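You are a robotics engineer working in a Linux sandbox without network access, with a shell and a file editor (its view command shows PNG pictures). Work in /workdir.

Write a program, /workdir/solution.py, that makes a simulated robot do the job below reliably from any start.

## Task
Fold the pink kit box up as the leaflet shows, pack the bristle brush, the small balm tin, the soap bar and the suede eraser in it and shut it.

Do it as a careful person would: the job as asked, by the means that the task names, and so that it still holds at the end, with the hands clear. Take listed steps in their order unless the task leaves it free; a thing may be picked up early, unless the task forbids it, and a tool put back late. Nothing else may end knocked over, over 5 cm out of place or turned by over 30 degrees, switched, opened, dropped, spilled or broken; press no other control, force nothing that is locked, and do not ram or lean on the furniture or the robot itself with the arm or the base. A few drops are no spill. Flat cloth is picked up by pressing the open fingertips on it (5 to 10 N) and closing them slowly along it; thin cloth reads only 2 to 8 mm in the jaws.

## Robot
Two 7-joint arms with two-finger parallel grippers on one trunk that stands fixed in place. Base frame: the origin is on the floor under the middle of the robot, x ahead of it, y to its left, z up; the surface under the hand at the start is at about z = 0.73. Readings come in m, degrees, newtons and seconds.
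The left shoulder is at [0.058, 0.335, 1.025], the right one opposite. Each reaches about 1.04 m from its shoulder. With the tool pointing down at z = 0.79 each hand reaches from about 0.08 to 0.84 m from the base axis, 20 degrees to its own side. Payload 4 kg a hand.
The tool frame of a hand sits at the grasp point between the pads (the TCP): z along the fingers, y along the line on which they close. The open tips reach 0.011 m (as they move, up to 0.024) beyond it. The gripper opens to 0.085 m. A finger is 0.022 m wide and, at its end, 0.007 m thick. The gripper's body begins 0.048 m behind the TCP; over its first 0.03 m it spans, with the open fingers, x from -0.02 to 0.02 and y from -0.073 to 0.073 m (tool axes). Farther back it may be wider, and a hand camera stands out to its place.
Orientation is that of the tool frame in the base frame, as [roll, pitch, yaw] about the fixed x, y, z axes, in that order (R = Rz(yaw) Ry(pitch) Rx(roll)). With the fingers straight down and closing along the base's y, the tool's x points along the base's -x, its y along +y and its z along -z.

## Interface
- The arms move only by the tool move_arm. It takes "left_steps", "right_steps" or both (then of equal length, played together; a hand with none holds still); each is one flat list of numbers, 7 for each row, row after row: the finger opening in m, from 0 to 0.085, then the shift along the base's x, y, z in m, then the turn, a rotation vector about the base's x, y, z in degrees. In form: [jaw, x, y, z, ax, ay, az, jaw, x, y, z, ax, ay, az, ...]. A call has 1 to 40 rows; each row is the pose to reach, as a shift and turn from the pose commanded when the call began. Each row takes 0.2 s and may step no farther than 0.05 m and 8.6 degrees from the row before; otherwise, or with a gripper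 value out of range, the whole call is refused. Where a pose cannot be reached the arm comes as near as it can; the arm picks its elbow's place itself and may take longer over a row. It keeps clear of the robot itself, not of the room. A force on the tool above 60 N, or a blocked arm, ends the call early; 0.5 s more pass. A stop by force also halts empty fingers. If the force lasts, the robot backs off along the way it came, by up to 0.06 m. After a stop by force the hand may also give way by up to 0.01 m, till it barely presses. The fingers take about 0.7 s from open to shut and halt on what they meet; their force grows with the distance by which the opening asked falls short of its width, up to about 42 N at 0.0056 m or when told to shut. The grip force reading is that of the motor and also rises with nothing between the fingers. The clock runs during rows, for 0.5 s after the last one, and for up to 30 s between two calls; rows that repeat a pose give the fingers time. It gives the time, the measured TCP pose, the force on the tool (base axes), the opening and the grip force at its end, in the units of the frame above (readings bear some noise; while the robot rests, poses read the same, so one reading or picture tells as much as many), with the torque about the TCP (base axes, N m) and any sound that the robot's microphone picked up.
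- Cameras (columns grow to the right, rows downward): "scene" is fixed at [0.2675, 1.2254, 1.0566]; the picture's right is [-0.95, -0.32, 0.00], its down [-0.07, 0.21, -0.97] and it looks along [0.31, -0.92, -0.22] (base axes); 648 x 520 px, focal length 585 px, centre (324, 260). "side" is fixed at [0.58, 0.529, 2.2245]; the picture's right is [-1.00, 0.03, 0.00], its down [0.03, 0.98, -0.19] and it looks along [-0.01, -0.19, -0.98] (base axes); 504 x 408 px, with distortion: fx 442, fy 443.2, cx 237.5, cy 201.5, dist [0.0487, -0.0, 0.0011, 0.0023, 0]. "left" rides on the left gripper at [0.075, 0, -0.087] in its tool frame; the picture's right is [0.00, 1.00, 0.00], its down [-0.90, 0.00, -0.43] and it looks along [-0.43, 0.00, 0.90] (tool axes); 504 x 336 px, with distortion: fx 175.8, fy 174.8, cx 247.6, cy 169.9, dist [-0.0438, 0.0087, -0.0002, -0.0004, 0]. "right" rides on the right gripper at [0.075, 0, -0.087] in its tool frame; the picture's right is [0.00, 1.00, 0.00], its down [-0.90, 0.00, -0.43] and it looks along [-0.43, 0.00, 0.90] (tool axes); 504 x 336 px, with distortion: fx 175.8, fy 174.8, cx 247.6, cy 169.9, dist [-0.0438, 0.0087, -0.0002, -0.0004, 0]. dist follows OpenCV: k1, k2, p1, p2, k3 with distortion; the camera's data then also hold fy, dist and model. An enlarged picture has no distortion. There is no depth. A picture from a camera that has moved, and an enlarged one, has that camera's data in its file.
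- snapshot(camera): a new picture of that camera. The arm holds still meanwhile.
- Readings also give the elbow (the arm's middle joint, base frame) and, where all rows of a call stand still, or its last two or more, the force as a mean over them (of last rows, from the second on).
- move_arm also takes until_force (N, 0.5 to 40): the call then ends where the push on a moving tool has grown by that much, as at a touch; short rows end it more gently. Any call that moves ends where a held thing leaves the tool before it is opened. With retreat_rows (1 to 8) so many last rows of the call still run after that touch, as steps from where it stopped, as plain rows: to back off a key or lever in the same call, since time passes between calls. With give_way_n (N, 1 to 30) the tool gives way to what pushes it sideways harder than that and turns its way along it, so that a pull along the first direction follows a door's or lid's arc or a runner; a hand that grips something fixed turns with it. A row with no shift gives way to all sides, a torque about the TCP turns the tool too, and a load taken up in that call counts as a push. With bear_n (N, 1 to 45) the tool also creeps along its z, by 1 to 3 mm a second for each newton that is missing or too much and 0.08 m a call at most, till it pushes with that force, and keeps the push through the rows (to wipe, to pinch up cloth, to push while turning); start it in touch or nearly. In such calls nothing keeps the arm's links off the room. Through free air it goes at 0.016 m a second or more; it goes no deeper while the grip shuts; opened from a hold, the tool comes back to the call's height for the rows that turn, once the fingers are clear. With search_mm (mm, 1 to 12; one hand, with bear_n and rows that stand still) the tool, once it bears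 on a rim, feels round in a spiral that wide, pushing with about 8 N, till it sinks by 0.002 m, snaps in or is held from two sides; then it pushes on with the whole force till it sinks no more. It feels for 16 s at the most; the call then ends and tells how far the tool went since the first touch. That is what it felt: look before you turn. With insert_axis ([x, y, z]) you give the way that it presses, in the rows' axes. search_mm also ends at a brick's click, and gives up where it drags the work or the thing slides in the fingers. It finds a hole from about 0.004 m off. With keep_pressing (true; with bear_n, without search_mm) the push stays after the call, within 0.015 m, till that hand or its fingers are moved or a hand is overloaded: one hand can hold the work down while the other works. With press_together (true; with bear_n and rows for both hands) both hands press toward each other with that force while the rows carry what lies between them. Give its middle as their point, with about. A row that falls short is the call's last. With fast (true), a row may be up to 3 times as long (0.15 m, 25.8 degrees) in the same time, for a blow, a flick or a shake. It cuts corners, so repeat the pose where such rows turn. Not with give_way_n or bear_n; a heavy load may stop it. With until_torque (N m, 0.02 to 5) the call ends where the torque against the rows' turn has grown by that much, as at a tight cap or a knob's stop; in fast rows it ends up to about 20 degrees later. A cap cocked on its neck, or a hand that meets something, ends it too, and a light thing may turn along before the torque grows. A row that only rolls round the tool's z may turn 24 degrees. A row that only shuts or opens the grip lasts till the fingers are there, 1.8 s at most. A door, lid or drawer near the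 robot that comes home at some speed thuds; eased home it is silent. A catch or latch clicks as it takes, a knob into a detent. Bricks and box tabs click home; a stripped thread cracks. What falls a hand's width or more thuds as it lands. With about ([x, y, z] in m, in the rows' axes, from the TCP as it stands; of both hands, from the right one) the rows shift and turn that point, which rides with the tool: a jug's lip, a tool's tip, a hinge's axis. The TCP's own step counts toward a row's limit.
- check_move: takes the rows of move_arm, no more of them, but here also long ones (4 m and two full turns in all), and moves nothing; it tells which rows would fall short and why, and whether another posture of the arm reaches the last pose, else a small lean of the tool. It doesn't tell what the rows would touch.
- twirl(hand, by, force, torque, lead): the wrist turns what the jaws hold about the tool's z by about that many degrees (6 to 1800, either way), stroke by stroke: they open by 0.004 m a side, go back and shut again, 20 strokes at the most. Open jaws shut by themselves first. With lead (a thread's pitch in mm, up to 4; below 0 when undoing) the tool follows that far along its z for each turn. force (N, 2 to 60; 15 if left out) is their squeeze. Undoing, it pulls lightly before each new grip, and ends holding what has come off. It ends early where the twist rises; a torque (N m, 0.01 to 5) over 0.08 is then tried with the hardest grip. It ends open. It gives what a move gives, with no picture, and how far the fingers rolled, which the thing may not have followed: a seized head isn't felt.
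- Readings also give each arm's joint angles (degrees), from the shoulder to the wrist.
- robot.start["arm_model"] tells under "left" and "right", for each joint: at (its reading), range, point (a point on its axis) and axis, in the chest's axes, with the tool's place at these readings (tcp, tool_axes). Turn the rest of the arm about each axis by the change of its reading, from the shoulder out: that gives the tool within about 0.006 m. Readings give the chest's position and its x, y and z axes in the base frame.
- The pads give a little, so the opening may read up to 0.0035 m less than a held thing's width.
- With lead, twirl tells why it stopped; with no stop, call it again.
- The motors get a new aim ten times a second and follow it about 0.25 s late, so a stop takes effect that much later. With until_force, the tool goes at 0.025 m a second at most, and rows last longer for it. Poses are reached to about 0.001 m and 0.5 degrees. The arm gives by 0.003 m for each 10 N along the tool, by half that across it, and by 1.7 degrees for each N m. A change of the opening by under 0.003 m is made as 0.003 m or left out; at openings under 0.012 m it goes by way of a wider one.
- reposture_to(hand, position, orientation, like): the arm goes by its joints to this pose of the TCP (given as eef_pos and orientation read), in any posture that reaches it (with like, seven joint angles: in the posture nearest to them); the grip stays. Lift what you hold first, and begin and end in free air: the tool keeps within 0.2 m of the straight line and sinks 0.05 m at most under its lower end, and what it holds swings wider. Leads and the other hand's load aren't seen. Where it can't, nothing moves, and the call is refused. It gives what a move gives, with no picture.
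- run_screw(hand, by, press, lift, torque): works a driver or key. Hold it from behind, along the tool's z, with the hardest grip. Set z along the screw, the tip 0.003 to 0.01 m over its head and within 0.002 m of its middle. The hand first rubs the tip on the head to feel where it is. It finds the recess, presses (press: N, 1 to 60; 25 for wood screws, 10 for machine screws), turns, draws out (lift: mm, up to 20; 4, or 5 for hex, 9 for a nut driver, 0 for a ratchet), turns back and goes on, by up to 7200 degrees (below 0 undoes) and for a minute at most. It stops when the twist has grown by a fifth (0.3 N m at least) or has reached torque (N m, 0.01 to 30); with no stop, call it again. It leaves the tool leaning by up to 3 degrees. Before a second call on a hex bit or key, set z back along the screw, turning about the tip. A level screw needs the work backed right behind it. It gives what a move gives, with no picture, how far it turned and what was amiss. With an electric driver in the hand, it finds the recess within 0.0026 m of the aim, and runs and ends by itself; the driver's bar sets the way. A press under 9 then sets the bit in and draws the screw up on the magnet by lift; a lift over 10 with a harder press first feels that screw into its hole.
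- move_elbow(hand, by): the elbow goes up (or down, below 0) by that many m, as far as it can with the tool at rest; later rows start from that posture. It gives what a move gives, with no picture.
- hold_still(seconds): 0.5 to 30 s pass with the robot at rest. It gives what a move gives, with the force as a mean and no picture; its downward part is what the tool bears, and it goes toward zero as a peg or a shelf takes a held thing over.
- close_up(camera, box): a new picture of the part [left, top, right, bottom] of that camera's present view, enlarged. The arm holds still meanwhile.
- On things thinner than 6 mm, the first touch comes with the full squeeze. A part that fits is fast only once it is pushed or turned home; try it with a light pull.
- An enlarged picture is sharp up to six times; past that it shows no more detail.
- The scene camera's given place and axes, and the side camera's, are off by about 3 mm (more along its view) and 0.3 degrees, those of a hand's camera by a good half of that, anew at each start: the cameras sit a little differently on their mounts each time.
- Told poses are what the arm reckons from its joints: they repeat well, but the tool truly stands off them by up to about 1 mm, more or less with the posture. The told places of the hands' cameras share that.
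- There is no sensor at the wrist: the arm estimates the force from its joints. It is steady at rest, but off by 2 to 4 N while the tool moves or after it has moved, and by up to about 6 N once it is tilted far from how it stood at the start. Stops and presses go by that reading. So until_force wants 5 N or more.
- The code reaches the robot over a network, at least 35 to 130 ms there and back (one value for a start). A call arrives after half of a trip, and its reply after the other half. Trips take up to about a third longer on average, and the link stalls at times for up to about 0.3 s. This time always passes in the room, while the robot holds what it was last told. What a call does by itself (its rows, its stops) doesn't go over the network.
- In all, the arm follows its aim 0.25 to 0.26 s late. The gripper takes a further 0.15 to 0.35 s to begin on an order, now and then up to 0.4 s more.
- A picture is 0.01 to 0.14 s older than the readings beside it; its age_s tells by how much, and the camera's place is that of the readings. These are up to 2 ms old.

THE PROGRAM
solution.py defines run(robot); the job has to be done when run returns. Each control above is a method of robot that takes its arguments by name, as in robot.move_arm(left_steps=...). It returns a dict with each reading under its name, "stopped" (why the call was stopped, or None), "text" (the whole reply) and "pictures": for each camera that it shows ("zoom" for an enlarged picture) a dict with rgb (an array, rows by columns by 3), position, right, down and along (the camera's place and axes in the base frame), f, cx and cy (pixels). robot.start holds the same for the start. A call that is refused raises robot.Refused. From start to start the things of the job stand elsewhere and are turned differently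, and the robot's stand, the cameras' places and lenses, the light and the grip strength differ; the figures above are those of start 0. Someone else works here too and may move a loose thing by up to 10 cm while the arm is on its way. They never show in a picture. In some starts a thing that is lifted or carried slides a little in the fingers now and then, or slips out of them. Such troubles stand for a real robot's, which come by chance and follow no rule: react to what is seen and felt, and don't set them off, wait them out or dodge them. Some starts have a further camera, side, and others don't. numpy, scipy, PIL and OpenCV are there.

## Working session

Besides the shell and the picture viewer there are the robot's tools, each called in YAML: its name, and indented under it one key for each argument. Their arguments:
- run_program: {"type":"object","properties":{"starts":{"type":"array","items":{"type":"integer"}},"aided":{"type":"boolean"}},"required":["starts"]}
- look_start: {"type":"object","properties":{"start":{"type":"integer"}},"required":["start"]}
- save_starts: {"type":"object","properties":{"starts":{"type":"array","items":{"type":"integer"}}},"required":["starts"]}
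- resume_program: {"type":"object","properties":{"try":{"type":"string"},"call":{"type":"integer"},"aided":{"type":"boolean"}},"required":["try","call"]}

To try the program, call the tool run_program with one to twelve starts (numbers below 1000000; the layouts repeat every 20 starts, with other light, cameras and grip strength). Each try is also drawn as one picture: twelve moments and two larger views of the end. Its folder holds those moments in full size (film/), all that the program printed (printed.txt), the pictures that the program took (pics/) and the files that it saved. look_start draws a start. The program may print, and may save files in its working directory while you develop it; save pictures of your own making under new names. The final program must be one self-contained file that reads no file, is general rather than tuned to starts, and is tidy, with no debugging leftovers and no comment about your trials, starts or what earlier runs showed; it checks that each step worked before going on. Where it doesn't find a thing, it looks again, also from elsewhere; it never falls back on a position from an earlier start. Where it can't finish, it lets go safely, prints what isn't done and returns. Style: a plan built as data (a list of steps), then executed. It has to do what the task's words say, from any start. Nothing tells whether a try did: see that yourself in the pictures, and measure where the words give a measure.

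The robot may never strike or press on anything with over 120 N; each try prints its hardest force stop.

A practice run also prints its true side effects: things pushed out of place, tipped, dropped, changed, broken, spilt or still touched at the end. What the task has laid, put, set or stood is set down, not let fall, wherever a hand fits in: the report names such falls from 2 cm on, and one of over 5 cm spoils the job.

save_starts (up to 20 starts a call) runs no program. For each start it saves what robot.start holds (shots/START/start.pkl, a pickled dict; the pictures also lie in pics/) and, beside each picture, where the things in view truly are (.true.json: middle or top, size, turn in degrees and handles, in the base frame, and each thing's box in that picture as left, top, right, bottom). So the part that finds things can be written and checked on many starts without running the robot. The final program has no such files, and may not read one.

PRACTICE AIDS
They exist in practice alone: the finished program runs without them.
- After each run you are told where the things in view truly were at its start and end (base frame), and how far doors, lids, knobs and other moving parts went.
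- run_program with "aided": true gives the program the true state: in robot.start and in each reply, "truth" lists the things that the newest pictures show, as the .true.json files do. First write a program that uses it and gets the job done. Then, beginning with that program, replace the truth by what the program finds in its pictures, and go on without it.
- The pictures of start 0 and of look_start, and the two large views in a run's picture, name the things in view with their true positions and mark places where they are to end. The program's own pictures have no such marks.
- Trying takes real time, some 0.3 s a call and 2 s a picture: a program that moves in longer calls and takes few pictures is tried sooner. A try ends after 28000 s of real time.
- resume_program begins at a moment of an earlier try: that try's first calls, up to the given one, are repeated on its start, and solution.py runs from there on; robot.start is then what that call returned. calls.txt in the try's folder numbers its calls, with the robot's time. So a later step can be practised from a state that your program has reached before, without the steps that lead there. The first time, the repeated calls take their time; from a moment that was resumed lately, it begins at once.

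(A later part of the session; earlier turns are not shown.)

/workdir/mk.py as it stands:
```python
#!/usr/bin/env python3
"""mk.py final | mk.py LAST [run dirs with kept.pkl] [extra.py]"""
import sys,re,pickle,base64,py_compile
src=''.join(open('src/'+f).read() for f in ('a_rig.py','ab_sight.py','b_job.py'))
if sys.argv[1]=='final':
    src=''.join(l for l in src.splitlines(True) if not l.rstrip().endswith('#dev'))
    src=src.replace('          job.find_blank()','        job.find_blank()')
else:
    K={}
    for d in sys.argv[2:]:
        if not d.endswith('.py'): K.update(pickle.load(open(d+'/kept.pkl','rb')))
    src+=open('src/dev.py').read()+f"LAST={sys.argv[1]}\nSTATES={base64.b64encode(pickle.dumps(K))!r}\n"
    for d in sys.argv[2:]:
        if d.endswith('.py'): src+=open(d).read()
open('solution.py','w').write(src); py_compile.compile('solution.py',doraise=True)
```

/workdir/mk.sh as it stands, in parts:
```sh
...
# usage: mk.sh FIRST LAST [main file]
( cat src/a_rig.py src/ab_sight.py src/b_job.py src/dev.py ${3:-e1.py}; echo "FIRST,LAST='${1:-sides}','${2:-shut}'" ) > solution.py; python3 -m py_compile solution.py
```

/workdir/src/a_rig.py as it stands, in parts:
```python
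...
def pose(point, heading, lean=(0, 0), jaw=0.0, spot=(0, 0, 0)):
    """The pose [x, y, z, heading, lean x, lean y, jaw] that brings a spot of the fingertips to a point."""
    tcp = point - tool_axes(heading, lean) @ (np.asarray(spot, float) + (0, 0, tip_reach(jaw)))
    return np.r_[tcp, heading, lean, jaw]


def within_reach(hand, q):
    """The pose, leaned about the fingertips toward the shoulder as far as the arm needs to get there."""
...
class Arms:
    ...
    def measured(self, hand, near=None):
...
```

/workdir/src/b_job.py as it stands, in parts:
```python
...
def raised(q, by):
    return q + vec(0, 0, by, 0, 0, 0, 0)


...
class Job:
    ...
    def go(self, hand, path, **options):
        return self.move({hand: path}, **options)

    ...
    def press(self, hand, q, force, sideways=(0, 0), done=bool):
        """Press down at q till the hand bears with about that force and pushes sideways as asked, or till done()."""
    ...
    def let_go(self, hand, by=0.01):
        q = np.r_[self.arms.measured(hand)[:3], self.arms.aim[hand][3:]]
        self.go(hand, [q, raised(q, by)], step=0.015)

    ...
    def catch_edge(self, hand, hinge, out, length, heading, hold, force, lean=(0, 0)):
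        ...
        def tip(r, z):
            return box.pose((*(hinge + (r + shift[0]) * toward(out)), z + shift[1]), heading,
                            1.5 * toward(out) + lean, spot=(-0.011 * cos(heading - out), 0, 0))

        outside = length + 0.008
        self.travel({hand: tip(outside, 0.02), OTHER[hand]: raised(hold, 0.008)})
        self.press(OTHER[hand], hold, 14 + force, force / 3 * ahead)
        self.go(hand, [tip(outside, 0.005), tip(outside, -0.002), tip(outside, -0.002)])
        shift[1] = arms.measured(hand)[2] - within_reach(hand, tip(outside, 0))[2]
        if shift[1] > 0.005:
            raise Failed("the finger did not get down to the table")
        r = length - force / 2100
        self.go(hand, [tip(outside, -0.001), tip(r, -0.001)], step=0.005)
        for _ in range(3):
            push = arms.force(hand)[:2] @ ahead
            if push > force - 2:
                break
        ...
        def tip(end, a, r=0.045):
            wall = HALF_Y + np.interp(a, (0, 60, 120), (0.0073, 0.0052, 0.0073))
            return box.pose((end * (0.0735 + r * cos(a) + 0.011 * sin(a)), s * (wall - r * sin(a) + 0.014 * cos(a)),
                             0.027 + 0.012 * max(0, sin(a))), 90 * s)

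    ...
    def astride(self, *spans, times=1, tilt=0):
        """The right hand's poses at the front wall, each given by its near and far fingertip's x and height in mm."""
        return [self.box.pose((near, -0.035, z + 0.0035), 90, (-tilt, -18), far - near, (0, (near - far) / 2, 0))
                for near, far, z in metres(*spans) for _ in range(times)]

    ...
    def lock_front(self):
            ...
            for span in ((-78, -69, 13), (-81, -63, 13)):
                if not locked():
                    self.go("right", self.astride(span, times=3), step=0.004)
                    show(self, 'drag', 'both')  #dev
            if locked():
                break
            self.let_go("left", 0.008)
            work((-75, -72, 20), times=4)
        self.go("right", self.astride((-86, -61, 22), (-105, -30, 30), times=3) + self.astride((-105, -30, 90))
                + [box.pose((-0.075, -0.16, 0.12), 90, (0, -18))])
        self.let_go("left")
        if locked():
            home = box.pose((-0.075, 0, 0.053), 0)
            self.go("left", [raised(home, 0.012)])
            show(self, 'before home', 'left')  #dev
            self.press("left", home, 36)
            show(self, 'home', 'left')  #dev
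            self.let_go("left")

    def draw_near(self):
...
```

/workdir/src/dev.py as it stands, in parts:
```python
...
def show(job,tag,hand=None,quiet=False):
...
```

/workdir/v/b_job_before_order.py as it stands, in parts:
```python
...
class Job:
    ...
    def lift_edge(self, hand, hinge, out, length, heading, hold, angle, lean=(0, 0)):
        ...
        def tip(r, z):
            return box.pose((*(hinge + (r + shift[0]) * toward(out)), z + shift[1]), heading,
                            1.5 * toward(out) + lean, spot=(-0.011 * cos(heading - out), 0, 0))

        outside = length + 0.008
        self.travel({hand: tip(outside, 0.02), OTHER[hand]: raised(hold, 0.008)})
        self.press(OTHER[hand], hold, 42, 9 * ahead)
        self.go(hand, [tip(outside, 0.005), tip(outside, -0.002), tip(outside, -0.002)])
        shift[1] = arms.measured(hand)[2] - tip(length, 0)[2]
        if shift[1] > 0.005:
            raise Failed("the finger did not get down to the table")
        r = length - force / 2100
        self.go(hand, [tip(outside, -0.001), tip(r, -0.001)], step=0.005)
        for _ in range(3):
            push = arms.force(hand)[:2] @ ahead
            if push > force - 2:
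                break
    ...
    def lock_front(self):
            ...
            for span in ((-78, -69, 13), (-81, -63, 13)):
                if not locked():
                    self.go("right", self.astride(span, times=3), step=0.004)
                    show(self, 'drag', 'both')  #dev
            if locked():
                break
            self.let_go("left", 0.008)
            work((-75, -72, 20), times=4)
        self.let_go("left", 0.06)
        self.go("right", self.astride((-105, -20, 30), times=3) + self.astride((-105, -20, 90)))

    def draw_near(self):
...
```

```bash
cd /workdir && cp src/b_job.py v/b_job_order_experiment.py && cp v/b_job_before_order.py src/b_job.py && python3 - <<'E'
p='src/b_job.py'; s=open(p).read()
old='''        self.let_go("left", 0.06)
        self.go("right", self.astride((-105, -20, 30), times=3) + self.astride((-105, -20, 90)))
'''
new='''        self.go("right", self.astride((-86, -61, 22), (-105, -30, 30), times=3) + self.astride((-105, -30, 90))
                + [box.pose((-0.075, -0.16, 0.12), 90, (0, -18))])
        self.let_go("left")
        if locked():
            home = box.pose((-0.075, 0, 0.053), 0)
            self.go("left", [raised(home, 0.012)])
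            show(self, 'before home', 'left')  #dev
            self.press("left", home, 36)
            show(self, 'home', 'left')  #dev
            self.let_go("left")
'''
assert old in s
s=s.replace(old,new)
old2="shift[1] = arms.measured(hand)[2] - tip(length, 0)[2]"
assert old2 in s
s=s.replace(old2,"shift[1] = arms.measured(hand)[2] - within_reach(hand, tip(outside, 0))[2]")
open(p,'w').write(s)
E
sed -n 262,325p src/b_job.py; cat src/a_rig.py
```

```text
        self.travel({"right": path[0]}, 0.13)
        self.go("right", path[1:], step=0.012)
        show(self, 'below', 'both')  #dev
        self.go("right", self.astride((-76, -41, 42), times=3), step=0.012)
        show(self, 'upright', 'both')  #dev

    def lock_front(self):
        """Roll the front wall over the ears, squeeze it flat and press its tabs into their slots."""
        box, arms = self.box, self.arms
        on_top = lambda z: box.pose((-0.076, 0.052, z), 0, (0, 18))
        work = lambda *spans, times: self.go("right", self.astride(*spans, times=times), step=0.012)
        self.stand_sides()
        self.bend_front()
        work((-76, -41, 36), (-77, -47, 29), (-77, -55, 23), (-78, -62, 20), (-78, -65, 19), (-78, -65, 19), times=2)
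        show(self, f'roll w={arms.width("right")*1000:.1f}', 'both')  #dev
        self.let_go("left", 0.04)
        work((-75, -72, 20), times=4)
        show(self, f'squeeze w={arms.width("right")*1000:.1f}', 'right')  #dev
        if not 0.005 < arms.width("right") < 0.022:
            raise Failed("the front wall did not fold flat round the ears")
        self.go("left", [box.pose((0.03, 0.07, 0.1), 0, (0, 15)), on_top(0.084), on_top(0.064)])
        arms.clicks = 0
        locked = lambda: arms.clicks >= 2
        for _ in range(3):
            work((-78, -69, 20), times=3)
            self.press("left", on_top(0.056), 47, done=locked)
            for span in ((-78, -69, 13), (-81, -63, 13)):
                if not locked():
                    self.go("right", self.astride(span, times=3), step=0.004)
                    show(self, 'drag', 'both')  #dev
            if locked():
                break
            self.let_go("left", 0.008)
            work((-75, -72, 20), times=4)
        self.go("right", self.astride((-86, -61, 22), (-105, -30, 30), times=3) + self.astride((-105, -30, 90))
                + [box.pose((-0.075, -0.16, 0.12), 90, (0, -18))])
        self.let_go("left")
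        if locked():
            home = box.pose((-0.075, 0, 0.053), 0)
            self.go("left", [raised(home, 0.012)])
            show(self, 'before home', 'left')  #dev
            self.press("left", home, 36)
            show(self, 'home', 'left')  #dev
            self.let_go("left")

    def draw_near(self):
        """Slide the tray toward the robot, so that both hands reach the lid's far end."""
        box, way = self.box, self.box.place[0] - 0.44
        if way > 0.008:
            hook = lambda x, z: box.pose((x, 0, z), 0, jaw=0.085, spot=(-0.011, 0, 0))
            self.travel({"left": hook(-0.05, 0.022), "right": box.pose((-0.1, -0.22, 0.2), -90)})
            self.go("left", [hook(-0.068 - way, 0.022)], step=0.012)
            self.go("left", [hook(-0.055 - way, 0.022), hook(-0.055 - way, 0.08)])
            self.box = Box((*box.point(-way, 0, 0)[:2], box.place[2]), box.angle)

    def fold_wing(self, hand):
        """Crease the lid's wing, and push the back ear well in so that the wing will pass it."""
        s, box = SIGN[hand], self.box
        self.flip(hand, vec(0.21, s * 0.087), 90 * s, 0.041, self.side_holder(hand, 0.2, 0.035), 98)
        sweep = [box.pose((0.0735 + 0.044 * cos(a) + 0.011 * sin(a), s * (HALF_Y - 0.044 * sin(a) + 0.0125 * cos(a)),
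                           0.028), 90 * s) for a in np.linspace(50, 178, 9)]
        self.travel({hand: sweep[0]}, 0.09)
        self.go(hand, sweep + sweep[-1:])
        self.go(hand, sweep[-2:1:-1] + [raised(sweep[1], 0.05)])
import re
from collections import namedtuple

import cv2
import numpy as np
from scipy.spatial.transform import Rotation as Rot

HANDS = ("left", "right")
SIGN = {"left": 1, "right": -1}
OTHER = {"left": "right", "right": "left"}
DOWN = np.diag([1.0, -1.0, -1.0])
SHOULDER, ARM, WRIST = (0.058, 0.335, 1.025), 0.722, 0.31


class Failed(Exception):
    """A step could not be carried out."""


def vec(*values):
    return np.array(values, float)


def sin(degrees):
    return np.sin(np.radians(degrees))


def cos(degrees):
    return np.cos(np.radians(degrees))


def turn(axis, degrees):
    return Rot.from_rotvec(np.asarray(axis, float) * degrees, degrees=True).as_matrix()


def tool_axes(heading, lean):
    """Tool pointing down, its camera toward `heading`, its body leaning by (toward x, toward y) degrees."""
    return turn((-lean[1], lean[0], 0), 1) @ turn((0, 0, 1), heading) @ DOWN


def tip_reach(jaw):
    """How far the fingertips reach beyond the TCP at this opening."""
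    return np.sqrt(0.0575 ** 2 - (jaw / 2 - 0.0055) ** 2) - 0.033


def pose(point, heading, lean=(0, 0), jaw=0.0, spot=(0, 0, 0)):
    """The pose [x, y, z, heading, lean x, lean y, jaw] that brings a spot of the fingertips to a point."""
    tcp = point - tool_axes(heading, lean) @ (np.asarray(spot, float) + (0, 0, tip_reach(jaw)))
    return np.r_[tcp, heading, lean, jaw]


def within_reach(hand, q):
    """The pose, leaned about the fingertips toward the shoulder as far as the arm needs to get there."""
    shoulder = vec(*SHOULDER) * (1, SIGN[hand], 1)
    tip = q[:3] + tool_axes(q[3], q[4:6])[:, 2] * tip_reach(q[6])
    for _ in range(3):
        way = shoulder - q[:3] + WRIST * tool_axes(q[3], q[4:6])[:, 2]
        lack = np.linalg.norm(way) - ARM
        if lack > 0:
            q = pose(tip, q[3], q[4:6] + np.degrees(lack / WRIST) * way[:2] / np.linalg.norm(way[:2]), q[6])
    return q


class Arms:
    """Moves the hands through absolute poses and keeps track of what was last commanded."""

    def __init__(self, robot):
        self.robot, self.state = robot, robot.start
        self.aim, self.clicks = {}, 0
        for hand in HANDS:
            wound = self.state[hand + "_joint angles"][6] * np.sign(self.state["arm_model"][hand]["axis"][6][2])
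            self.aim[hand] = self.measured(hand, wound)

    def call(self, name, **arguments):
        reply = getattr(self.robot, name)(**arguments)
        if "left_eef_pos" in reply:
            self.state = reply
        self.clicks += sum(line.count("click") for line in reply["text"].splitlines() if "heard:" in line)
        return reply

    def measured(self, hand, near=None):
        near = self.aim[hand][3] if near is None else near
        axes = Rot.from_euler("xyz", self.state[hand + "_orientation"], degrees=True).as_matrix()
        up = -axes[:, 2]
        lean = up[:2] / max(np.hypot(*up[:2]), 1e-9) * np.degrees(np.arctan2(np.hypot(*up[:2]), up[2]))
        ahead = turn((lean[1], -lean[0], 0), 1) @ axes[:, 0]
        heading = near + (np.degrees(np.arctan2(ahead[1], ahead[0])) - near + 180) % 360 - 180
        return np.r_[self.state[hand + "_eef_pos"], heading, lean, np.clip(self.width(hand), 0, 0.085)]

    def take_bearings(self):
        """With the hands in free air: where the robot has given way by itself, go on from where the hand is."""
        for hand in HANDS:
            if np.linalg.norm((self.measured(hand) - self.aim[hand])[:3]) > 0.002:
                log('   RESYNC', hand, (self.measured(hand) - self.aim[hand])[:3] * 1000)  #dev
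                self.aim[hand] = np.r_[self.measured(hand)[:6], self.aim[hand][6]]

    def width(self, hand):
        return self.state[hand + "_gripper_width"]

    def holds(self, hand):
        """Whether something keeps the fingers from closing as far as they were told."""
        return self.width(hand) > self.aim[hand][6] + 0.0015 and self.state[hand + "_grip_force"] > 6

    def force(self, hand):
        return np.array(self.state[hand + "_contact_force"])

    def rows(self, paths, step):
        """Poses, row by row, that lead through {hand: [pose, ...]} in steps of at most `step` m."""
        rows, last = [], self.aim
        for k in range(max(map(len, paths.values()))):
            goal = {hand: within_reach(hand, path[min(k, len(path) - 1)]) for hand, path in paths.items()}
            gaps = [goal[hand] - last[hand] for hand in paths]
            count = max(max(np.linalg.norm(d[:3]) / step, (abs(d[3]) + np.hypot(*d[4:6])) / 8.2) for d in gaps)
            shares = np.linspace(0, 1, max(1, int(np.ceil(count - 1e-6))) + 1)[1:]
            rows += [{hand: last[hand] + share * gap for hand, gap in zip(paths, gaps)} for share in shares]
            last = goal
        return rows

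    def move(self, paths, step=0.04, carrying=False, **options):
        """Run {hand: [pose, ...]}. Returns why it ended early, or None.

        Card that slips off the fingers also stops the robot; unless a thing is carried, the move then goes on.
        """
        rows, slips = self.rows(paths, step), 0
        while rows:
            part, rows = rows[:40], rows[40:]
            steps = {hand + "_steps": self.steps(hand, [row[hand] for row in part]) for hand in part[0]}
            reply = self.call("move_arm", **steps, **options)
            stopped = reply["stopped"] or ("out of reach" if "out of reach" in reply["text"] else None)
            before = dict(self.aim)
            self.aim.update(part[-1])
            if not stopped:
                continue
            for hand in HANDS if reply["stopped"] else part[0]:
                self.aim[hand] = np.r_[self.measured(hand)[:6], self.aim[hand][6]]
            slips += 1
            if carrying or slips > 3 or "left the tool" not in stopped:
                return stopped
            row = re.search(r"row (\d+)", stopped)
            left = part[min(int(row.group(1)), len(part)) - 1 if row else -1:] + rows
            rows = self.rows({hand: [row.get(hand, before[hand]) for row in left] for hand in HANDS}, step)
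        return None

    def steps(self, hand, poses):
        start = self.aim[hand]
        back = tool_axes(start[3], start[4:6]).T
        numbers = []
        for q in poses:
            spin = Rot.from_matrix(tool_axes(q[3], q[4:6]) @ back).as_rotvec(degrees=True)
            numbers += [float(np.clip(q[6], 0, 0.085)), *(q[:3] - start[:3]).tolist(), *spin.tolist()]
        return numbers
```

```bash
cd /workdir && cat src/ab_sight.py; cat lg.sh; ls start0/pics; ls runs | tail -5
```

```text
# ---------------------------------------------------------------- the things

TABLE, BOARD, CARD = 0.73, 0.009, 0.003
HALF_X, HALF_Y, WALL = 0.0765, 0.0915, 0.0495

# size: length, width and height; patch: the coloured part of the top; spot, heading: how it goes into the box
Good = namedtuple("Good", "size patch spot heading")
GOODS = {
    "bristle brush": Good((0.082, 0.028, 0.021), (0.082, 0.029), (0.031, 0.033), -90),
    "small balm tin": Good((0.05, 0.05, 0.018), (0.041, 0.04), (-0.022, 0.038), 0),
    "soap bar": Good((0.062, 0.04, 0.018), (0.063, 0.041), (-0.021, -0.04), -90),
    "suede eraser": Good((0.054, 0.028, 0.017), (0.055, 0.029), (0.032, -0.047), -90),
}


def mirrored(half):
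    return half + [(x, -y) for x, y in half[::-1]]


def cut_blank():
    """{panel: (parent, outline)}, drawn in mm with x toward the lid. Each outline closes along its crease."""
    panels = {
        "base": (None, mirrored([(-76.5, 91.5), (76.5, 91.5)])),
        "front wall": ("base", mirrored([(-76.5, 93), (-125, 93)])),
        "wall top": ("front wall", mirrored([(-125, 90), (-132, 90)])),
        "inner wall": ("wall top", mirrored([(-132, 89), (-179.5, 86), (-179.5, 67), (-182.5, 65), (-182.5, 35),
                                             (-179.5, 33)])),
        "back wall": ("base", mirrored([(76.5, 92), (126, 92)])),
        "lid": ("back wall", mirrored([(126, 87), (270, 87)])),
        "flap": ("lid", mirrored([(270, 82), (310, 70.5)])),
    }
    for hand, s in SIGN.items():
        for name, parent, outline in (
            ("side", "base", [(-73.5, 91.5), (-73.5, 140.5), (73.5, 140.5), (73.5, 91.5)]),
            ("front ear", hand + " side", [(-73.5, 94.5), (-132.5, 94.5), (-132.5, 129), (-113, 139), (-73.5, 139)]),
            ("back ear", hand + " side", [(73.5, 94), (130.5, 94), (130.5, 129), (110, 139), (73.5, 139)]),
            ("wing", "lid", [(130, 87), (140, 104), (157, 118), (178, 128), (246.5, 128), (263, 87)]),
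        ):
            panels[f"{hand} {name}"] = (parent, [(x, s * y) for x, y in outline])
    return {name: (parent, np.c_[np.array(outline) / 1000, np.full(len(outline), CARD / 2)])
            for name, (parent, outline) in panels.items()}


PANELS = cut_blank()
FOLDS = [name for name in PANELS if name != "base"]
CREASES = {("front wall", 2), ("wall top", 2), ("back wall", 2), ("lid", 1), ("lid", 2), ("lid", 3),
           *((hand + " side", edge) for hand in HANDS for edge in (1, 3))}
SLOT = np.array([(-72.5, 32, 3), (-68, 32, 3), (-68, 68, 3), (-72.5, 68, 3)]) / 1000


class Box:
    """Where the blank lies (x, y, yaw) and how far each of its panels is folded."""

    def __init__(self, place, angle=None):
        self.place = vec(*place)
        self.angle = dict.fromkeys(FOLDS, 0.0) if angle is None else dict(angle)
        self.axes = turn((0, 0, 1), self.place[2])

    def point(self, x, y, z):
        return vec(*self.place[:2], TABLE) + self.axes @ vec(x, y, z)

    def local(self, x, y):
        return (vec(x, y) - self.place[:2]) @ self.axes[:2, :2]

    def pose(self, point, heading, lean=(0, 0), jaw=0.0, spot=(0, 0, 0)):
        """A hand's pose, given in the box's axes."""
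        return pose(self.point(*point), heading + self.place[2], self.axes[:2, :2] @ lean, jaw, spot)

    def shapes(self):
        """{panel: (outline, normal)} and the outlines of the slots, in the base frame."""
        frames = {"base": (self.axes, self.point(0, 0, 0))}
        for name in FOLDS:
            parent, outline = PANELS[name]
            axes, origin = frames[parent]
            crease = outline[-1] - outline[0]
            crease *= np.sign(np.cross(crease, outline[1] - outline[0])[2]) / np.linalg.norm(crease)
            folded = axes @ turn(crease, self.angle[name])
            frames[name] = folded, origin + (axes - folded) @ outline[0]
        panels = {name: (PANELS[name][1] @ axes.T + origin, axes[:, 2]) for name, (axes, origin) in frames.items()}
        return panels, [SLOT * (1, s, 1) @ self.axes.T + self.point(0, 0, 0) for s in (1, -1)]


# ---------------------------------------------------------------- sight

# Colours are the pinkness and the warmth of log RGB, as against the table; shade hardly changes them.
COLOUR_AXES = np.float32([(1, -1.7, 0.7), (0.5, 0.5, -1)])
COLOUR_SPREAD = np.float32([0.05, 0.09])
COLOURS = {"table": (0, 0), "board": (-0.02, 0.33), "card": (0.37, 0.18), "bristle brush": (0.15, 0.29),
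           "small balm tin": (-0.26, 0.08), "soap bar": (-0.27, 0.66), "suede eraser": (0.09, -0.31)}
CUT_EDGE = 100
SHUT_FINGERS = np.array(mirrored([(0.06, 0.11), (0.28, 0.18), (0.29, 0.47), (1.2, 1.8)]))[:, ::-1]


class View:
    """A picture of a hand's camera, freed of distortion. `table` is the table's colour, if it is known."""

    def __init__(self, hand, picture, table=None):
        self.hand = hand
        self.origin = vec(*picture["position"])
        self.axes = np.c_[picture["right"], picture["down"], picture["along"]]
        self.focal = vec(picture["f"], picture.get("fy", picture["f"]))
        self.centre = vec(picture["cx"], picture["cy"])
        lens = np.array([[self.focal[0], 0, self.centre[0]], [0, self.focal[1], self.centre[1]], [0, 0, 1]])
        rgb = cv2.undistort(picture["rgb"].astype(np.float32), lens, vec(*picture.get("dist", [0] * 5)))
        self.size = rgb.shape[1::-1]
        light = cv2.GaussianBlur(rgb.sum(2), (0, 0), 2)
        self.lit = np.clip(light / np.percentile(light, 80) * 6 - 0.7, 0, 1)
        self.trust = cv2.fillPoly(self.lit.copy(), [np.int32(SHUT_FINGERS * self.focal + self.centre)], 0)
        colour = np.log(cv2.GaussianBlur(rgb, (0, 0), 0.6) + 4) @ COLOUR_AXES.T
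        self.table = np.median(colour[self.trust > 0.9], axis=0) if table is None else table
        self.colour = colour - self.table
        self.pink = np.clip((self.colour[..., 0] - 0.04) / 0.32, 0, 1)

    def pixels(self, points, mount):
        """Where points fall in the picture; `mount` corrects the camera's place (mm) and axes (degrees)."""
        seen = ((points - self.origin) @ self.axes - mount[:3] / 1000) @ turn(mount[3:], 1)
        return seen[..., :2] / np.maximum(seen[..., 2:], 0.01) * self.focal + self.centre

    def draw(self, shapes, mount):
        """The pink that the blank would show: its faces count fully, its cut edges little."""
        panels, slots = shapes
        canvas = np.zeros((self.size[1] * 3, self.size[0] * 3), np.uint8)
        fine = lambda points: np.int32((self.pixels(np.array(points), mount) * 3 + 1) * 16)
        nearness = lambda middle: 3 * middle[2] - np.linalg.norm(middle - self.origin)
        for name in sorted(panels, key=lambda name: nearness(panels[name][0].mean(0))):
            outline, normal = panels[name]
            up = normal * CARD / 2 * np.sign((self.origin - outline[0]) @ normal)
            face, back = fine([outline + up, outline - up])
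            for edge in range(len(face)):
                cut = edge > 0 and name != "base" and (name, edge) not in CREASES
                band = np.array([face[edge - 1], face[edge], back[edge], back[edge - 1]])
                cv2.fillConvexPoly(canvas, band, CUT_EDGE if cut else 255, shift=4)
            cv2.fillPoly(canvas, [face], 255, shift=4)
            if name == "base":
                cv2.fillPoly(canvas, fine(slots), CUT_EDGE, shift=4)
        drawn = cv2.resize(canvas, self.size, interpolation=cv2.INTER_AREA).astype(np.float32) / 255
        return cv2.GaussianBlur(drawn, (0, 0), 1.2) ** 2

    def misfit(self, shapes, mount, blur):
        gap, stride = (self.draw(shapes, mount) - self.pink) * self.trust, max(1, int(blur))
        return cv2.GaussianBlur(gap, (0, 0), blur)[::stride, ::stride].ravel() * stride

    def likeness(self, name):
        """For each pixel, how likely it shows this thing. Very dark pixels count only if they are green."""
        seen = np.maximum(self.colour, (-0.3, -1))
        odds = {kind: np.exp(-np.sum(((seen - colour) / COLOUR_SPREAD) ** 2, axis=2) / 2)
                for kind, colour in COLOURS.items()}
        return np.float32(odds[name] / (sum(odds.values()) + np.exp(-12)) * np.maximum(self.lit, seen[..., 0] < -0.2))

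    def patches(self, image, middle, radius, mount):
        """Outlines (x, y) of the patches where an image of this view is high, on the level of `middle`."""
        span = np.arange(-radius, radius, 0.001)
        grid = np.dstack([*np.meshgrid(span, span), np.zeros((len(span),) * 2)]) + middle
        mask = np.uint8(cv2.remap(image, np.float32(self.pixels(grid, mount)), None, cv2.INTER_LINEAR) > 0.5)
        for operation, size in ((cv2.MORPH_CLOSE, 5), (cv2.MORPH_OPEN, 7)):
            mask = cv2.morphologyEx(mask, operation, cv2.getStructuringElement(cv2.MORPH_ELLIPSE, (size, size)))
        outlines = cv2.findContours(mask, cv2.RETR_EXTERNAL, cv2.CHAIN_APPROX_NONE)[0]
        return [np.float32(grid[outline[:, 0, 1], outline[:, 0, 0], :2]) for outline in outlines]


def descend(misfit, start, spread, step, blurs):
    """Gauss-Newton on pictures, from blurred to sharp. Each value is drawn to its start, by its spread."""
    values = start.copy()
    for blur in blurs:
        steps = step * max(1, blur / 2)
        for _ in range(6):
            now = misfit(values, blur)
            slope = np.array([(misfit(values + d, blur) - misfit(values - d, blur)) / (2 * d.sum())
                              for d in np.diag(steps)])
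            weighed = slope / (1 + (now / max(1, int(blur)) / 0.4) ** 2)
            change = np.linalg.solve(weighed @ slope.T + np.diag(spread ** -2.0),
                                     weighed @ now + (values - start) / spread ** 2)
            values -= change
            if np.all(abs(change) < 0.15 * steps):
                break
    return values


class Sight:
    """Finds the box, by matching its folded outline, and the goods, by colour, in the hands' pictures."""

    SPREAD, STEP = (0.05, 0.05, 10), (0.001, 0.001, 0.3)

    def __init__(self):
        self.mounts = dict.fromkeys(HANDS, np.zeros(6))

    def misfit(self, views, box, blur, mounts=None):
        shapes = box.shapes()
        return np.concatenate([view.misfit(shapes, (mounts or self.mounts)[view.hand], blur) for view in views])

    def cost(self, views, box):
        return np.sum(self.misfit(views, box, 1.5) ** 2)

    def matches(self, views, box):
        """Whether the pink in and around the box's outline is mostly what the box explains."""
        shared = either = 0
        for view in views:
            drawn = view.draw(box.shapes(), self.mounts[view.hand])
            near = view.trust * cv2.dilate(drawn, np.ones((21, 21)))
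            shared += np.sum(near * np.minimum(drawn, view.pink))
            either += np.sum(near * np.maximum(drawn, view.pink))
        self.share = shared / (either + 1), shared  #dev
        return shared > max(0.65 * either, 2000)

    def fit(self, views, box, blurs, folds=()):
        """The box nearby, with these folds free, that matches the pictures best."""
        build = lambda values: Box(values[:3], {**box.angle, **dict(zip(folds, values[3:]))})
        return build(descend(lambda values, blur: self.misfit(views, build(values), blur),
                             np.r_[box.place, [box.angle[name] for name in folds]],
                             np.r_[self.SPREAD, [8] * len(folds)], np.r_[self.STEP, [1.5] * len(folds)], blurs))

    def search(self, views, box):
        """The box at the largest pink patch, wherever that lies."""
        found = [box]
        middle = np.mean([outline.mean(0) for outline, _ in Box((0, 0, 0), box.angle).shapes()[0].values()], axis=0)
        for view in views:
            patches = view.patches(view.pink * view.trust, box.point(0.05, 0, CARD), 0.4, self.mounts[view.hand])
            for patch in sorted(patches, key=cv2.contourArea)[-1:]:
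                for yaw in (0, 90, 180, -90):
                    place = (*(patch.mean(0) - (turn((0, 0, 1), yaw) @ middle)[:2]), yaw)
                    found.append(self.fit(views, Box(place, box.angle), (16, 8, 3)))
        return min(found, key=lambda box: self.cost(views, box))

    def calibrate(self, views, box):
        """From views with each hand turned two ways, learn how the cameras sit. Returns the box."""
        mounts = lambda values: dict(zip(HANDS, values[3:].reshape(2, 6)))
        values = descend(lambda values, blur: self.misfit(views, Box(values[:3], box.angle), blur, mounts(values)),
                         np.r_[box.place, np.zeros(12)], np.r_[self.SPREAD, np.tile(np.repeat((1.5, 0.2), 3), 2)],
                         np.r_[self.STEP, np.tile(np.repeat((1, 0.2), 3), 2)], (3, 1.5, 0.7))
        self.mounts = mounts(values)
        return Box(values[:3], box.angle)

    def track(self, views, box, expected):
        """The box after a step that should have brought some folds to the expected angles."""
        found = []
        for angle in ({**box.angle, **expected}, box.angle):
            guess = self.fit(views, Box(box.place, angle), (8, 3))
            for name in [*expected] * min(2, len(expected)):
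                trials = [Box(guess.place, {**guess.angle, name: a}) for a in (angle[name], *range(0, 121, 6))]
                guess = min(trials, key=lambda trial: self.cost(views, trial)
                            + 0.3 * abs(trial.angle[name] - angle[name]))
            found.append(self.fit(views, guess, (3, 1.5, 0.7), [*expected]))
            if all(abs(found[0].angle[name] - expected[name]) < 10 for name in expected):
                break
        return min(found, key=lambda box: self.cost(views, box))

    def find(self, view, name, middle, radius):
        """(x, y, yaw) of a good that stands on the level of `middle` and within `radius` of it, or None."""
        good, best, least = GOODS[name], None, 0.35
        for patch in view.patches(view.likeness(name), middle + (0, 0, good.size[2]), radius, self.mounts[view.hand]):
            centre, sides, yaw = cv2.minAreaRect(patch * 1000)
            fault = np.sum(abs(np.log((vec(max(sides), min(sides)) + 1) / 1000 / good.patch)))
            if fault < least:
                best, least = vec(centre[0] / 1000, centre[1] / 1000, yaw + 90 * (sides[1] > sides[0])), fault
                self.last = sides, fault  #dev
        return best
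#!/bin/bash
# usage: lg.sh run start [grep pattern]
d=$(ls -d runs/*$1_start$2 | tail -1); echo "== $d"; grep -E "${3:-.}" $d/log.txt | cut -c1-${4:-150}
000_left.json
000_left.png
000_right.json
000_right.png
000_scene.json
000_scene.png
000_side.json
000_side.png
065_start106
066_start106
067_start106
068_start106
069_start106
```

```bash
cd /workdir && sed -i 's/f"fold the lid'"'"'s {hand} wing"/f"crease the lid'"'"'s {hand} wing"/; s/"fold the lid'"'"'s flap"/"crease the lid'"'"'s flap"/' src/b_job.py && grep -n "crease the lid" src/b_job.py && ./mk.py 99
```

```text
532:    *[Step(f"crease the lid's {hand} wing", Job.fold_wing, (hand,), {f"{hand} wing": WING, f"{hand} back ear": EAR})
534:    Step("crease the lid's flap", Job.fold_flap, (), {"flap": (78, 91, 115)}),
```

run_program:
  starts: [120,121,122,123,124,125,128,133,135,138]
  aided: true

```text
start 120: the program ran to its end; ended at 582 s after 288 calls; force stops 0; side effects: none; picture: runs/070_start120/film.png
truly, at the start (base frame, m): pink kit box middle [0.499, 0.218, 0.731], turned -90.0 degrees; bristle brush middle [0.555, -0.11, 0.749], turned -90.0 degrees; pink kit box inside top [0.501, 0.218, 0.733], turned -90.0 degrees; small balm tin middle [0.48, -0.045, 0.748], turned -90.0 degrees; soap bar middle [0.475, -0.138, 0.748], turned -86.0 degrees; suede eraser middle [0.402, -0.08, 0.747], turned -95.0 degrees; pink kit box front wall middle [0.398, 0.219, 0.731], turned to -0.0 degrees (shut 90.0, open 0.0); pink kit box back wall middle [0.6, 0.218, 0.731], turned to -0.0 degrees (shut 90.0, open 0.0); pink kit box left side middle [0.5, 0.334, 0.731], turned to 0.0 degrees (shut 90.0, open 0.0); pink kit box right side middle [0.498, 0.102, 0.731], turned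 to 0.0 degrees (shut 90.0, open 0.0); pink kit box wall top middle [0.37, 0.219, 0.731], turned to -0.0 degrees (shut 90.0, open 0.0); pink kit box left front ear middle [0.397, 0.335, 0.731], turned to -0.0 degrees (shut 90.0, open 0.0); pink kit box left back ear middle [0.6, 0.334, 0.731], turned to 0.0 degrees (shut 90.0, open 0.0); pink kit box inner wall middle [0.343, 0.219, 0.731], turned to 0.0 degrees (shut 90.0, open 0.0); goods board middle [0.48, -0.09, 0.734], turned -90.0 degrees; pink kit box right front ear middle [0.396, 0.103, 0.731], turned to -0.0 degrees (shut 90.0, open 0.0)
truly, at the end (base frame, m): pink kit box middle [0.442, 0.227, 0.731], turned -90.0 degrees; bristle brush middle [0.471, 0.259, 0.743], turned -91.0 degrees; small balm tin middle [0.421, 0.265, 0.742], turned -91.0 degrees; soap bar middle [0.42, 0.188, 0.742], turned -90.0 degrees; suede eraser middle [0.474, 0.18, 0.741], turned -90.0 degrees; pink kit box right lid wing middle [0.444, 0.139, 0.758], turned to 87.8 degrees (shut 90.0, open 0.0); pink kit box left lid wing middle [0.445, 0.314, 0.758], turned to 87.8 degrees (shut 90.0, open 0.0); pink kit box left back ear middle [0.516, 0.29, 0.756], turned to 89.8 degrees (shut 90.0, open 0.0); pink kit box right back ear middle [0.515, 0.162, 0.756], turned to 89.8 degrees (shut 90.0, open 0.0); pink kit box right side middle [0.441, 0.135, 0.756], turned to 89.5 degrees (shut 90.0, open 0.0); pink kit box lid middle [0.447, 0.227, 0.777], turned to 92.4 degrees (shut 90.0, open 0.0); pink kit box left side middle [0.442, 0.318, 0.756], turned to 89.5 degrees (shut 90.0, open 0.0); pink kit box back wall middle [0.518, 0.226, 0.756], turned to 90.3 degrees (shut 90.0, open 0.0); pink kit box wall top middle [0.368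, 0.227, 0.781], turned to 82.9 degrees (shut 90.0, open 0.0); pink kit box left front ear middle [0.369, 0.29, 0.756], turned to 89.6 degrees (shut 90.0, open 0.0); pink kit box inner wall middle [0.372, 0.227, 0.757], turned to 96.2 degrees (shut 90.0, open 0.0)
truly, parts that move: pink kit box front wall turns from 90 (shut) to 0 (open) degrees: -0 at the start, -0.1 to 90.7 on the way, 89.5 at the end; pink kit box back wall turns from 90 (shut) to 0 (open) degrees: -0 at the start, -0.7 to 90.7 on the way, 90.3 at the end; pink kit box left side turns from 90 (shut) to 0 (open) degrees: 0 at the start, 0 to 136.6 on the way, 89.5 at the end; pink kit box right side turns from 90 (shut) to 0 (open) degrees: 0 at the start, 0 to 137.1 on the way, 89.5 at the end; pink kit box wall top turns from 90 (shut) to 0 (open) degrees: -0 at the start, -0 to 86.7 on the way, 82.9 at the end; pink kit box left front ear turns from 90 (shut) to 0 (open) degrees: -0 at the start, -3.6 to 172 on the way, 89.6 at the end; pink kit box left back ear turns from 90 (shut) to 0 (open) degrees: 0 at the start, -3.6 to 172 on the way, 89.8 at the end; pink kit box inner wall turns from 90 (shut) to 0 (open) degrees: 0 at the start, 0 to 138.4 on the way, 96.2 at the end
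The box is folded, packed and shut.

start 121: the program ran to its end; ended at 534 s after 275 calls; force stops 0; side effects: none; picture: runs/070_start121/film.png
truly, at the start (base frame, m): pink kit box middle [0.435, 0.155, 0.731], turned -90.0 degrees; bristle brush middle [0.505, -0.16, 0.749], turned -90.0 degrees; pink kit box inside top [0.437, 0.155, 0.733], turned -90.0 degrees; small balm tin middle [0.43, -0.095, 0.748], turned -90.0 degrees; soap bar middle [0.425, -0.188, 0.748], turned -86.0 degrees; suede eraser middle [0.352, -0.13, 0.747], turned -95.0 degrees; goods board middle [0.43, -0.14, 0.734], turned -90.0 degrees; pink kit box front wall middle [0.334, 0.155, 0.731], turned to -0.0 degrees (shut 90.0, open 0.0); pink kit box left side middle [0.435, 0.271, 0.731], turned to 0.0 degrees (shut 90.0, open 0.0); pink kit box back wall middle [0.537, 0.155, 0.731], turned to -0.0 degrees (shut 90.0, open 0.0); pink kit box wall top middle [0.306, 0.155, 0.731], turned to -0.0 degrees (shut 90.0, open 0.0); pink kit box left front ear middle [0.333, 0.271, 0.731], turned to -0.0 degrees (shut 90.0, open 0.0); pink kit box right side middle [0.435, 0.039, 0.731], turned to 0.0 degrees (shut 90.0, open 0.0); pink kit box left back ear middle [0.536, 0.271, 0.731], turned to 0.0 degrees (shut 90.0, open 0.0); pink kit box inner wall middle [0.279, 0.155, 0.731], turned to 0.0 degrees (shut 90.0, open 0.0); pink kit box right front ear middle [0.333, 0.039, 0.731], turned to -0.0 degrees (shut 90.0, open 0.0)
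truly, at the end (base frame, m): pink kit box middle [0.438, 0.157, 0.731], turned -89.0 degrees; bristle brush middle [0.467, 0.191, 0.743], turned -90.0 degrees; pink kit box inside top [0.44, 0.157, 0.733], turned -89.0 degrees; small balm tin middle [0.415, 0.194, 0.742], turned -90.0 degrees; soap bar middle [0.417, 0.12, 0.742], turned -89.0 degrees; suede eraser middle [0.47, 0.111, 0.741], turned -89.0 degrees; pink kit box left lid wing middle [0.44, 0.244, 0.758], turned to 87.8 degrees (shut 90.0, open 0.0); pink kit box right lid wing middle [0.441, 0.069, 0.758], turned to 87.8 degrees (shut 90.0, open 0.0); pink kit box left back ear middle [0.509, 0.221, 0.756], turned to 93.2 degrees (shut 90.0, open 0.0); pink kit box right back ear middle [0.511, 0.093, 0.756], turned to 91.5 degrees (shut 90.0, open 0.0); pink kit box left side middle [0.437, 0.248, 0.756], turned to 89.6 degrees (shut 90.0, open 0.0); pink kit box right side middle [0.439, 0.065, 0.756], turned to 89.5 degrees (shut 90.0, open 0.0); pink kit box lid middle [0.443, 0.157, 0.777], turned to 92.2 degrees (shut 90.0, open 0.0); pink kit box back wall middle [0.514, 0.157, 0.756], turned to 90.5 degrees (shut 90.0, open 0.0); pink kit box wall top middle [0.364, 0.156, 0.781], turned to 85.7 degrees (shut 90.0, open 0.0); pink kit box left front ear middle [0.364, 0.218, 0.756], turned to 89.6 degrees (shut 90.0, open 0.0)
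truly, parts that move: pink kit box front wall turns from 90 (shut) to 0 (open) degrees: -0 at the start, -0.1 to 90.7 on the way, 89.4 at the end; pink kit box left side turns from 90 (shut) to 0 (open) degrees: 0 at the start, 0 to 137.3 on the way, 89.6 at the end; pink kit box back wall turns from 90 (shut) to 0 (open) degrees: -0 at the start, -1.2 to 90.6 on the way, 90.5 at the end; pink kit box wall top turns from 90 (shut) to 0 (open) degrees: -0 at the start, -0 to 87.2 on the way, 85.7 at the end; pink kit box left front ear turns from 90 (shut) to 0 (open) degrees: -0 at the start, -4.8 to 172 on the way, 89.6 at the end; pink kit box right side turns from 90 (shut) to 0 (open) degrees: 0 at the start, 0 to 137.3 on the way, 89.5 at the end; pink kit box left back ear turns from 90 (shut) to 0 (open) degrees: 0 at the start, -4.8 to 172 on the way, 93.2 at the end; pink kit box inner wall turns from 90 (shut) to 0 (open) degrees: 0 at the start, 0 to 137.1 on the way, 93.4 at the end
The box is folded, packed and shut.

start 122: the program ran to its end; ended at 540 s after 287 calls; force stops 0; side effects: none; picture: runs/070_start122/film.png
truly, at the start (base frame, m): pink kit box middle [0.504, 0.211, 0.731], turned -94.0 degrees; bristle brush middle [0.555, -0.11, 0.749], turned -90.0 degrees; pink kit box inside top [0.506, 0.211, 0.733], turned -94.0 degrees; small balm tin middle [0.48, -0.045, 0.748], turned -90.0 degrees; soap bar middle [0.475, -0.138, 0.748], turned -86.0 degrees; suede eraser middle [0.402, -0.08, 0.747], turned -95.0 degrees; pink kit box left side middle [0.512, 0.327, 0.731], turned to 0.0 degrees (shut 90.0, open 0.0); pink kit box left front ear middle [0.41, 0.334, 0.731], turned to -0.0 degrees (shut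 90.0, open 0.0); pink kit box front wall middle [0.403, 0.218, 0.731], turned to -0.0 degrees (shut 90.0, open 0.0); pink kit box wall top middle [0.375, 0.22, 0.731], turned to -0.0 degrees (shut 90.0, open 0.0); pink kit box inner wall middle [0.348, 0.222, 0.731], turned to 0.0 degrees (shut 90.0, open 0.0); pink kit box left back ear middle [0.613, 0.319, 0.731], turned to 0.0 degrees (shut 90.0, open 0.0); pink kit box back wall middle [0.605, 0.203, 0.731], turned to -0.0 degrees (shut 90.0, open 0.0); goods board middle [0.48, -0.09, 0.734], turned -90.0 degrees; pink kit box right side middle [0.495, 0.095, 0.731], turned to 0.0 degrees (shut 90.0, open 0.0); pink kit box right front ear middle [0.393, 0.103, 0.731], turned to -0.0 degrees (shut 90.0, open 0.0)
truly, at the end (base frame, m): pink kit box middle [0.44, 0.214, 0.731], turned -93.0 degrees; bristle brush middle [0.471, 0.247, 0.743], turned -93.0 degrees; pink kit box inside top [0.442, 0.214, 0.733], turned -93.0 degrees; small balm tin middle [0.419, 0.253, 0.742], turned -92.0 degrees; soap bar middle [0.418, 0.177, 0.742], turned -92.0 degrees; suede eraser middle [0.472, 0.168, 0.741], turned -93.0 degrees; pink kit box right lid wing middle [0.437, 0.127, 0.758], turned to 87.8 degrees (shut 90.0, open 0.0); pink kit box right back ear middle [0.509, 0.146, 0.756], turned to 90.4 degrees (shut 90.0, open 0.0); pink kit box left lid wing middle [0.447, 0.302, 0.758], turned to 87.8 degrees (shut 90.0, open 0.0); pink kit box left back ear middle [0.515, 0.274, 0.756], turned to 92.8 degrees (shut 90.0, open 0.0); pink kit box right side middle [0.435, 0.123, 0.756], turned to 89.5 degrees (shut 90.0, open 0.0); pink kit box lid middle [0.445, 0.214, 0.777], turned to 92.3 degrees (shut 90.0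, open 0.0); pink kit box left side middle [0.445, 0.306, 0.756], turned to 89.6 degrees (shut 90.0, open 0.0); pink kit box back wall middle [0.516, 0.21, 0.756], turned to 90.4 degrees (shut 90.0, open 0.0); pink kit box wall top middle [0.367, 0.218, 0.781], turned to 84.4 degrees (shut 90.0, open 0.0); pink kit box right front ear middle [0.363, 0.156, 0.756], turned to 89.6 degrees (shut 90.0, open 0.0)
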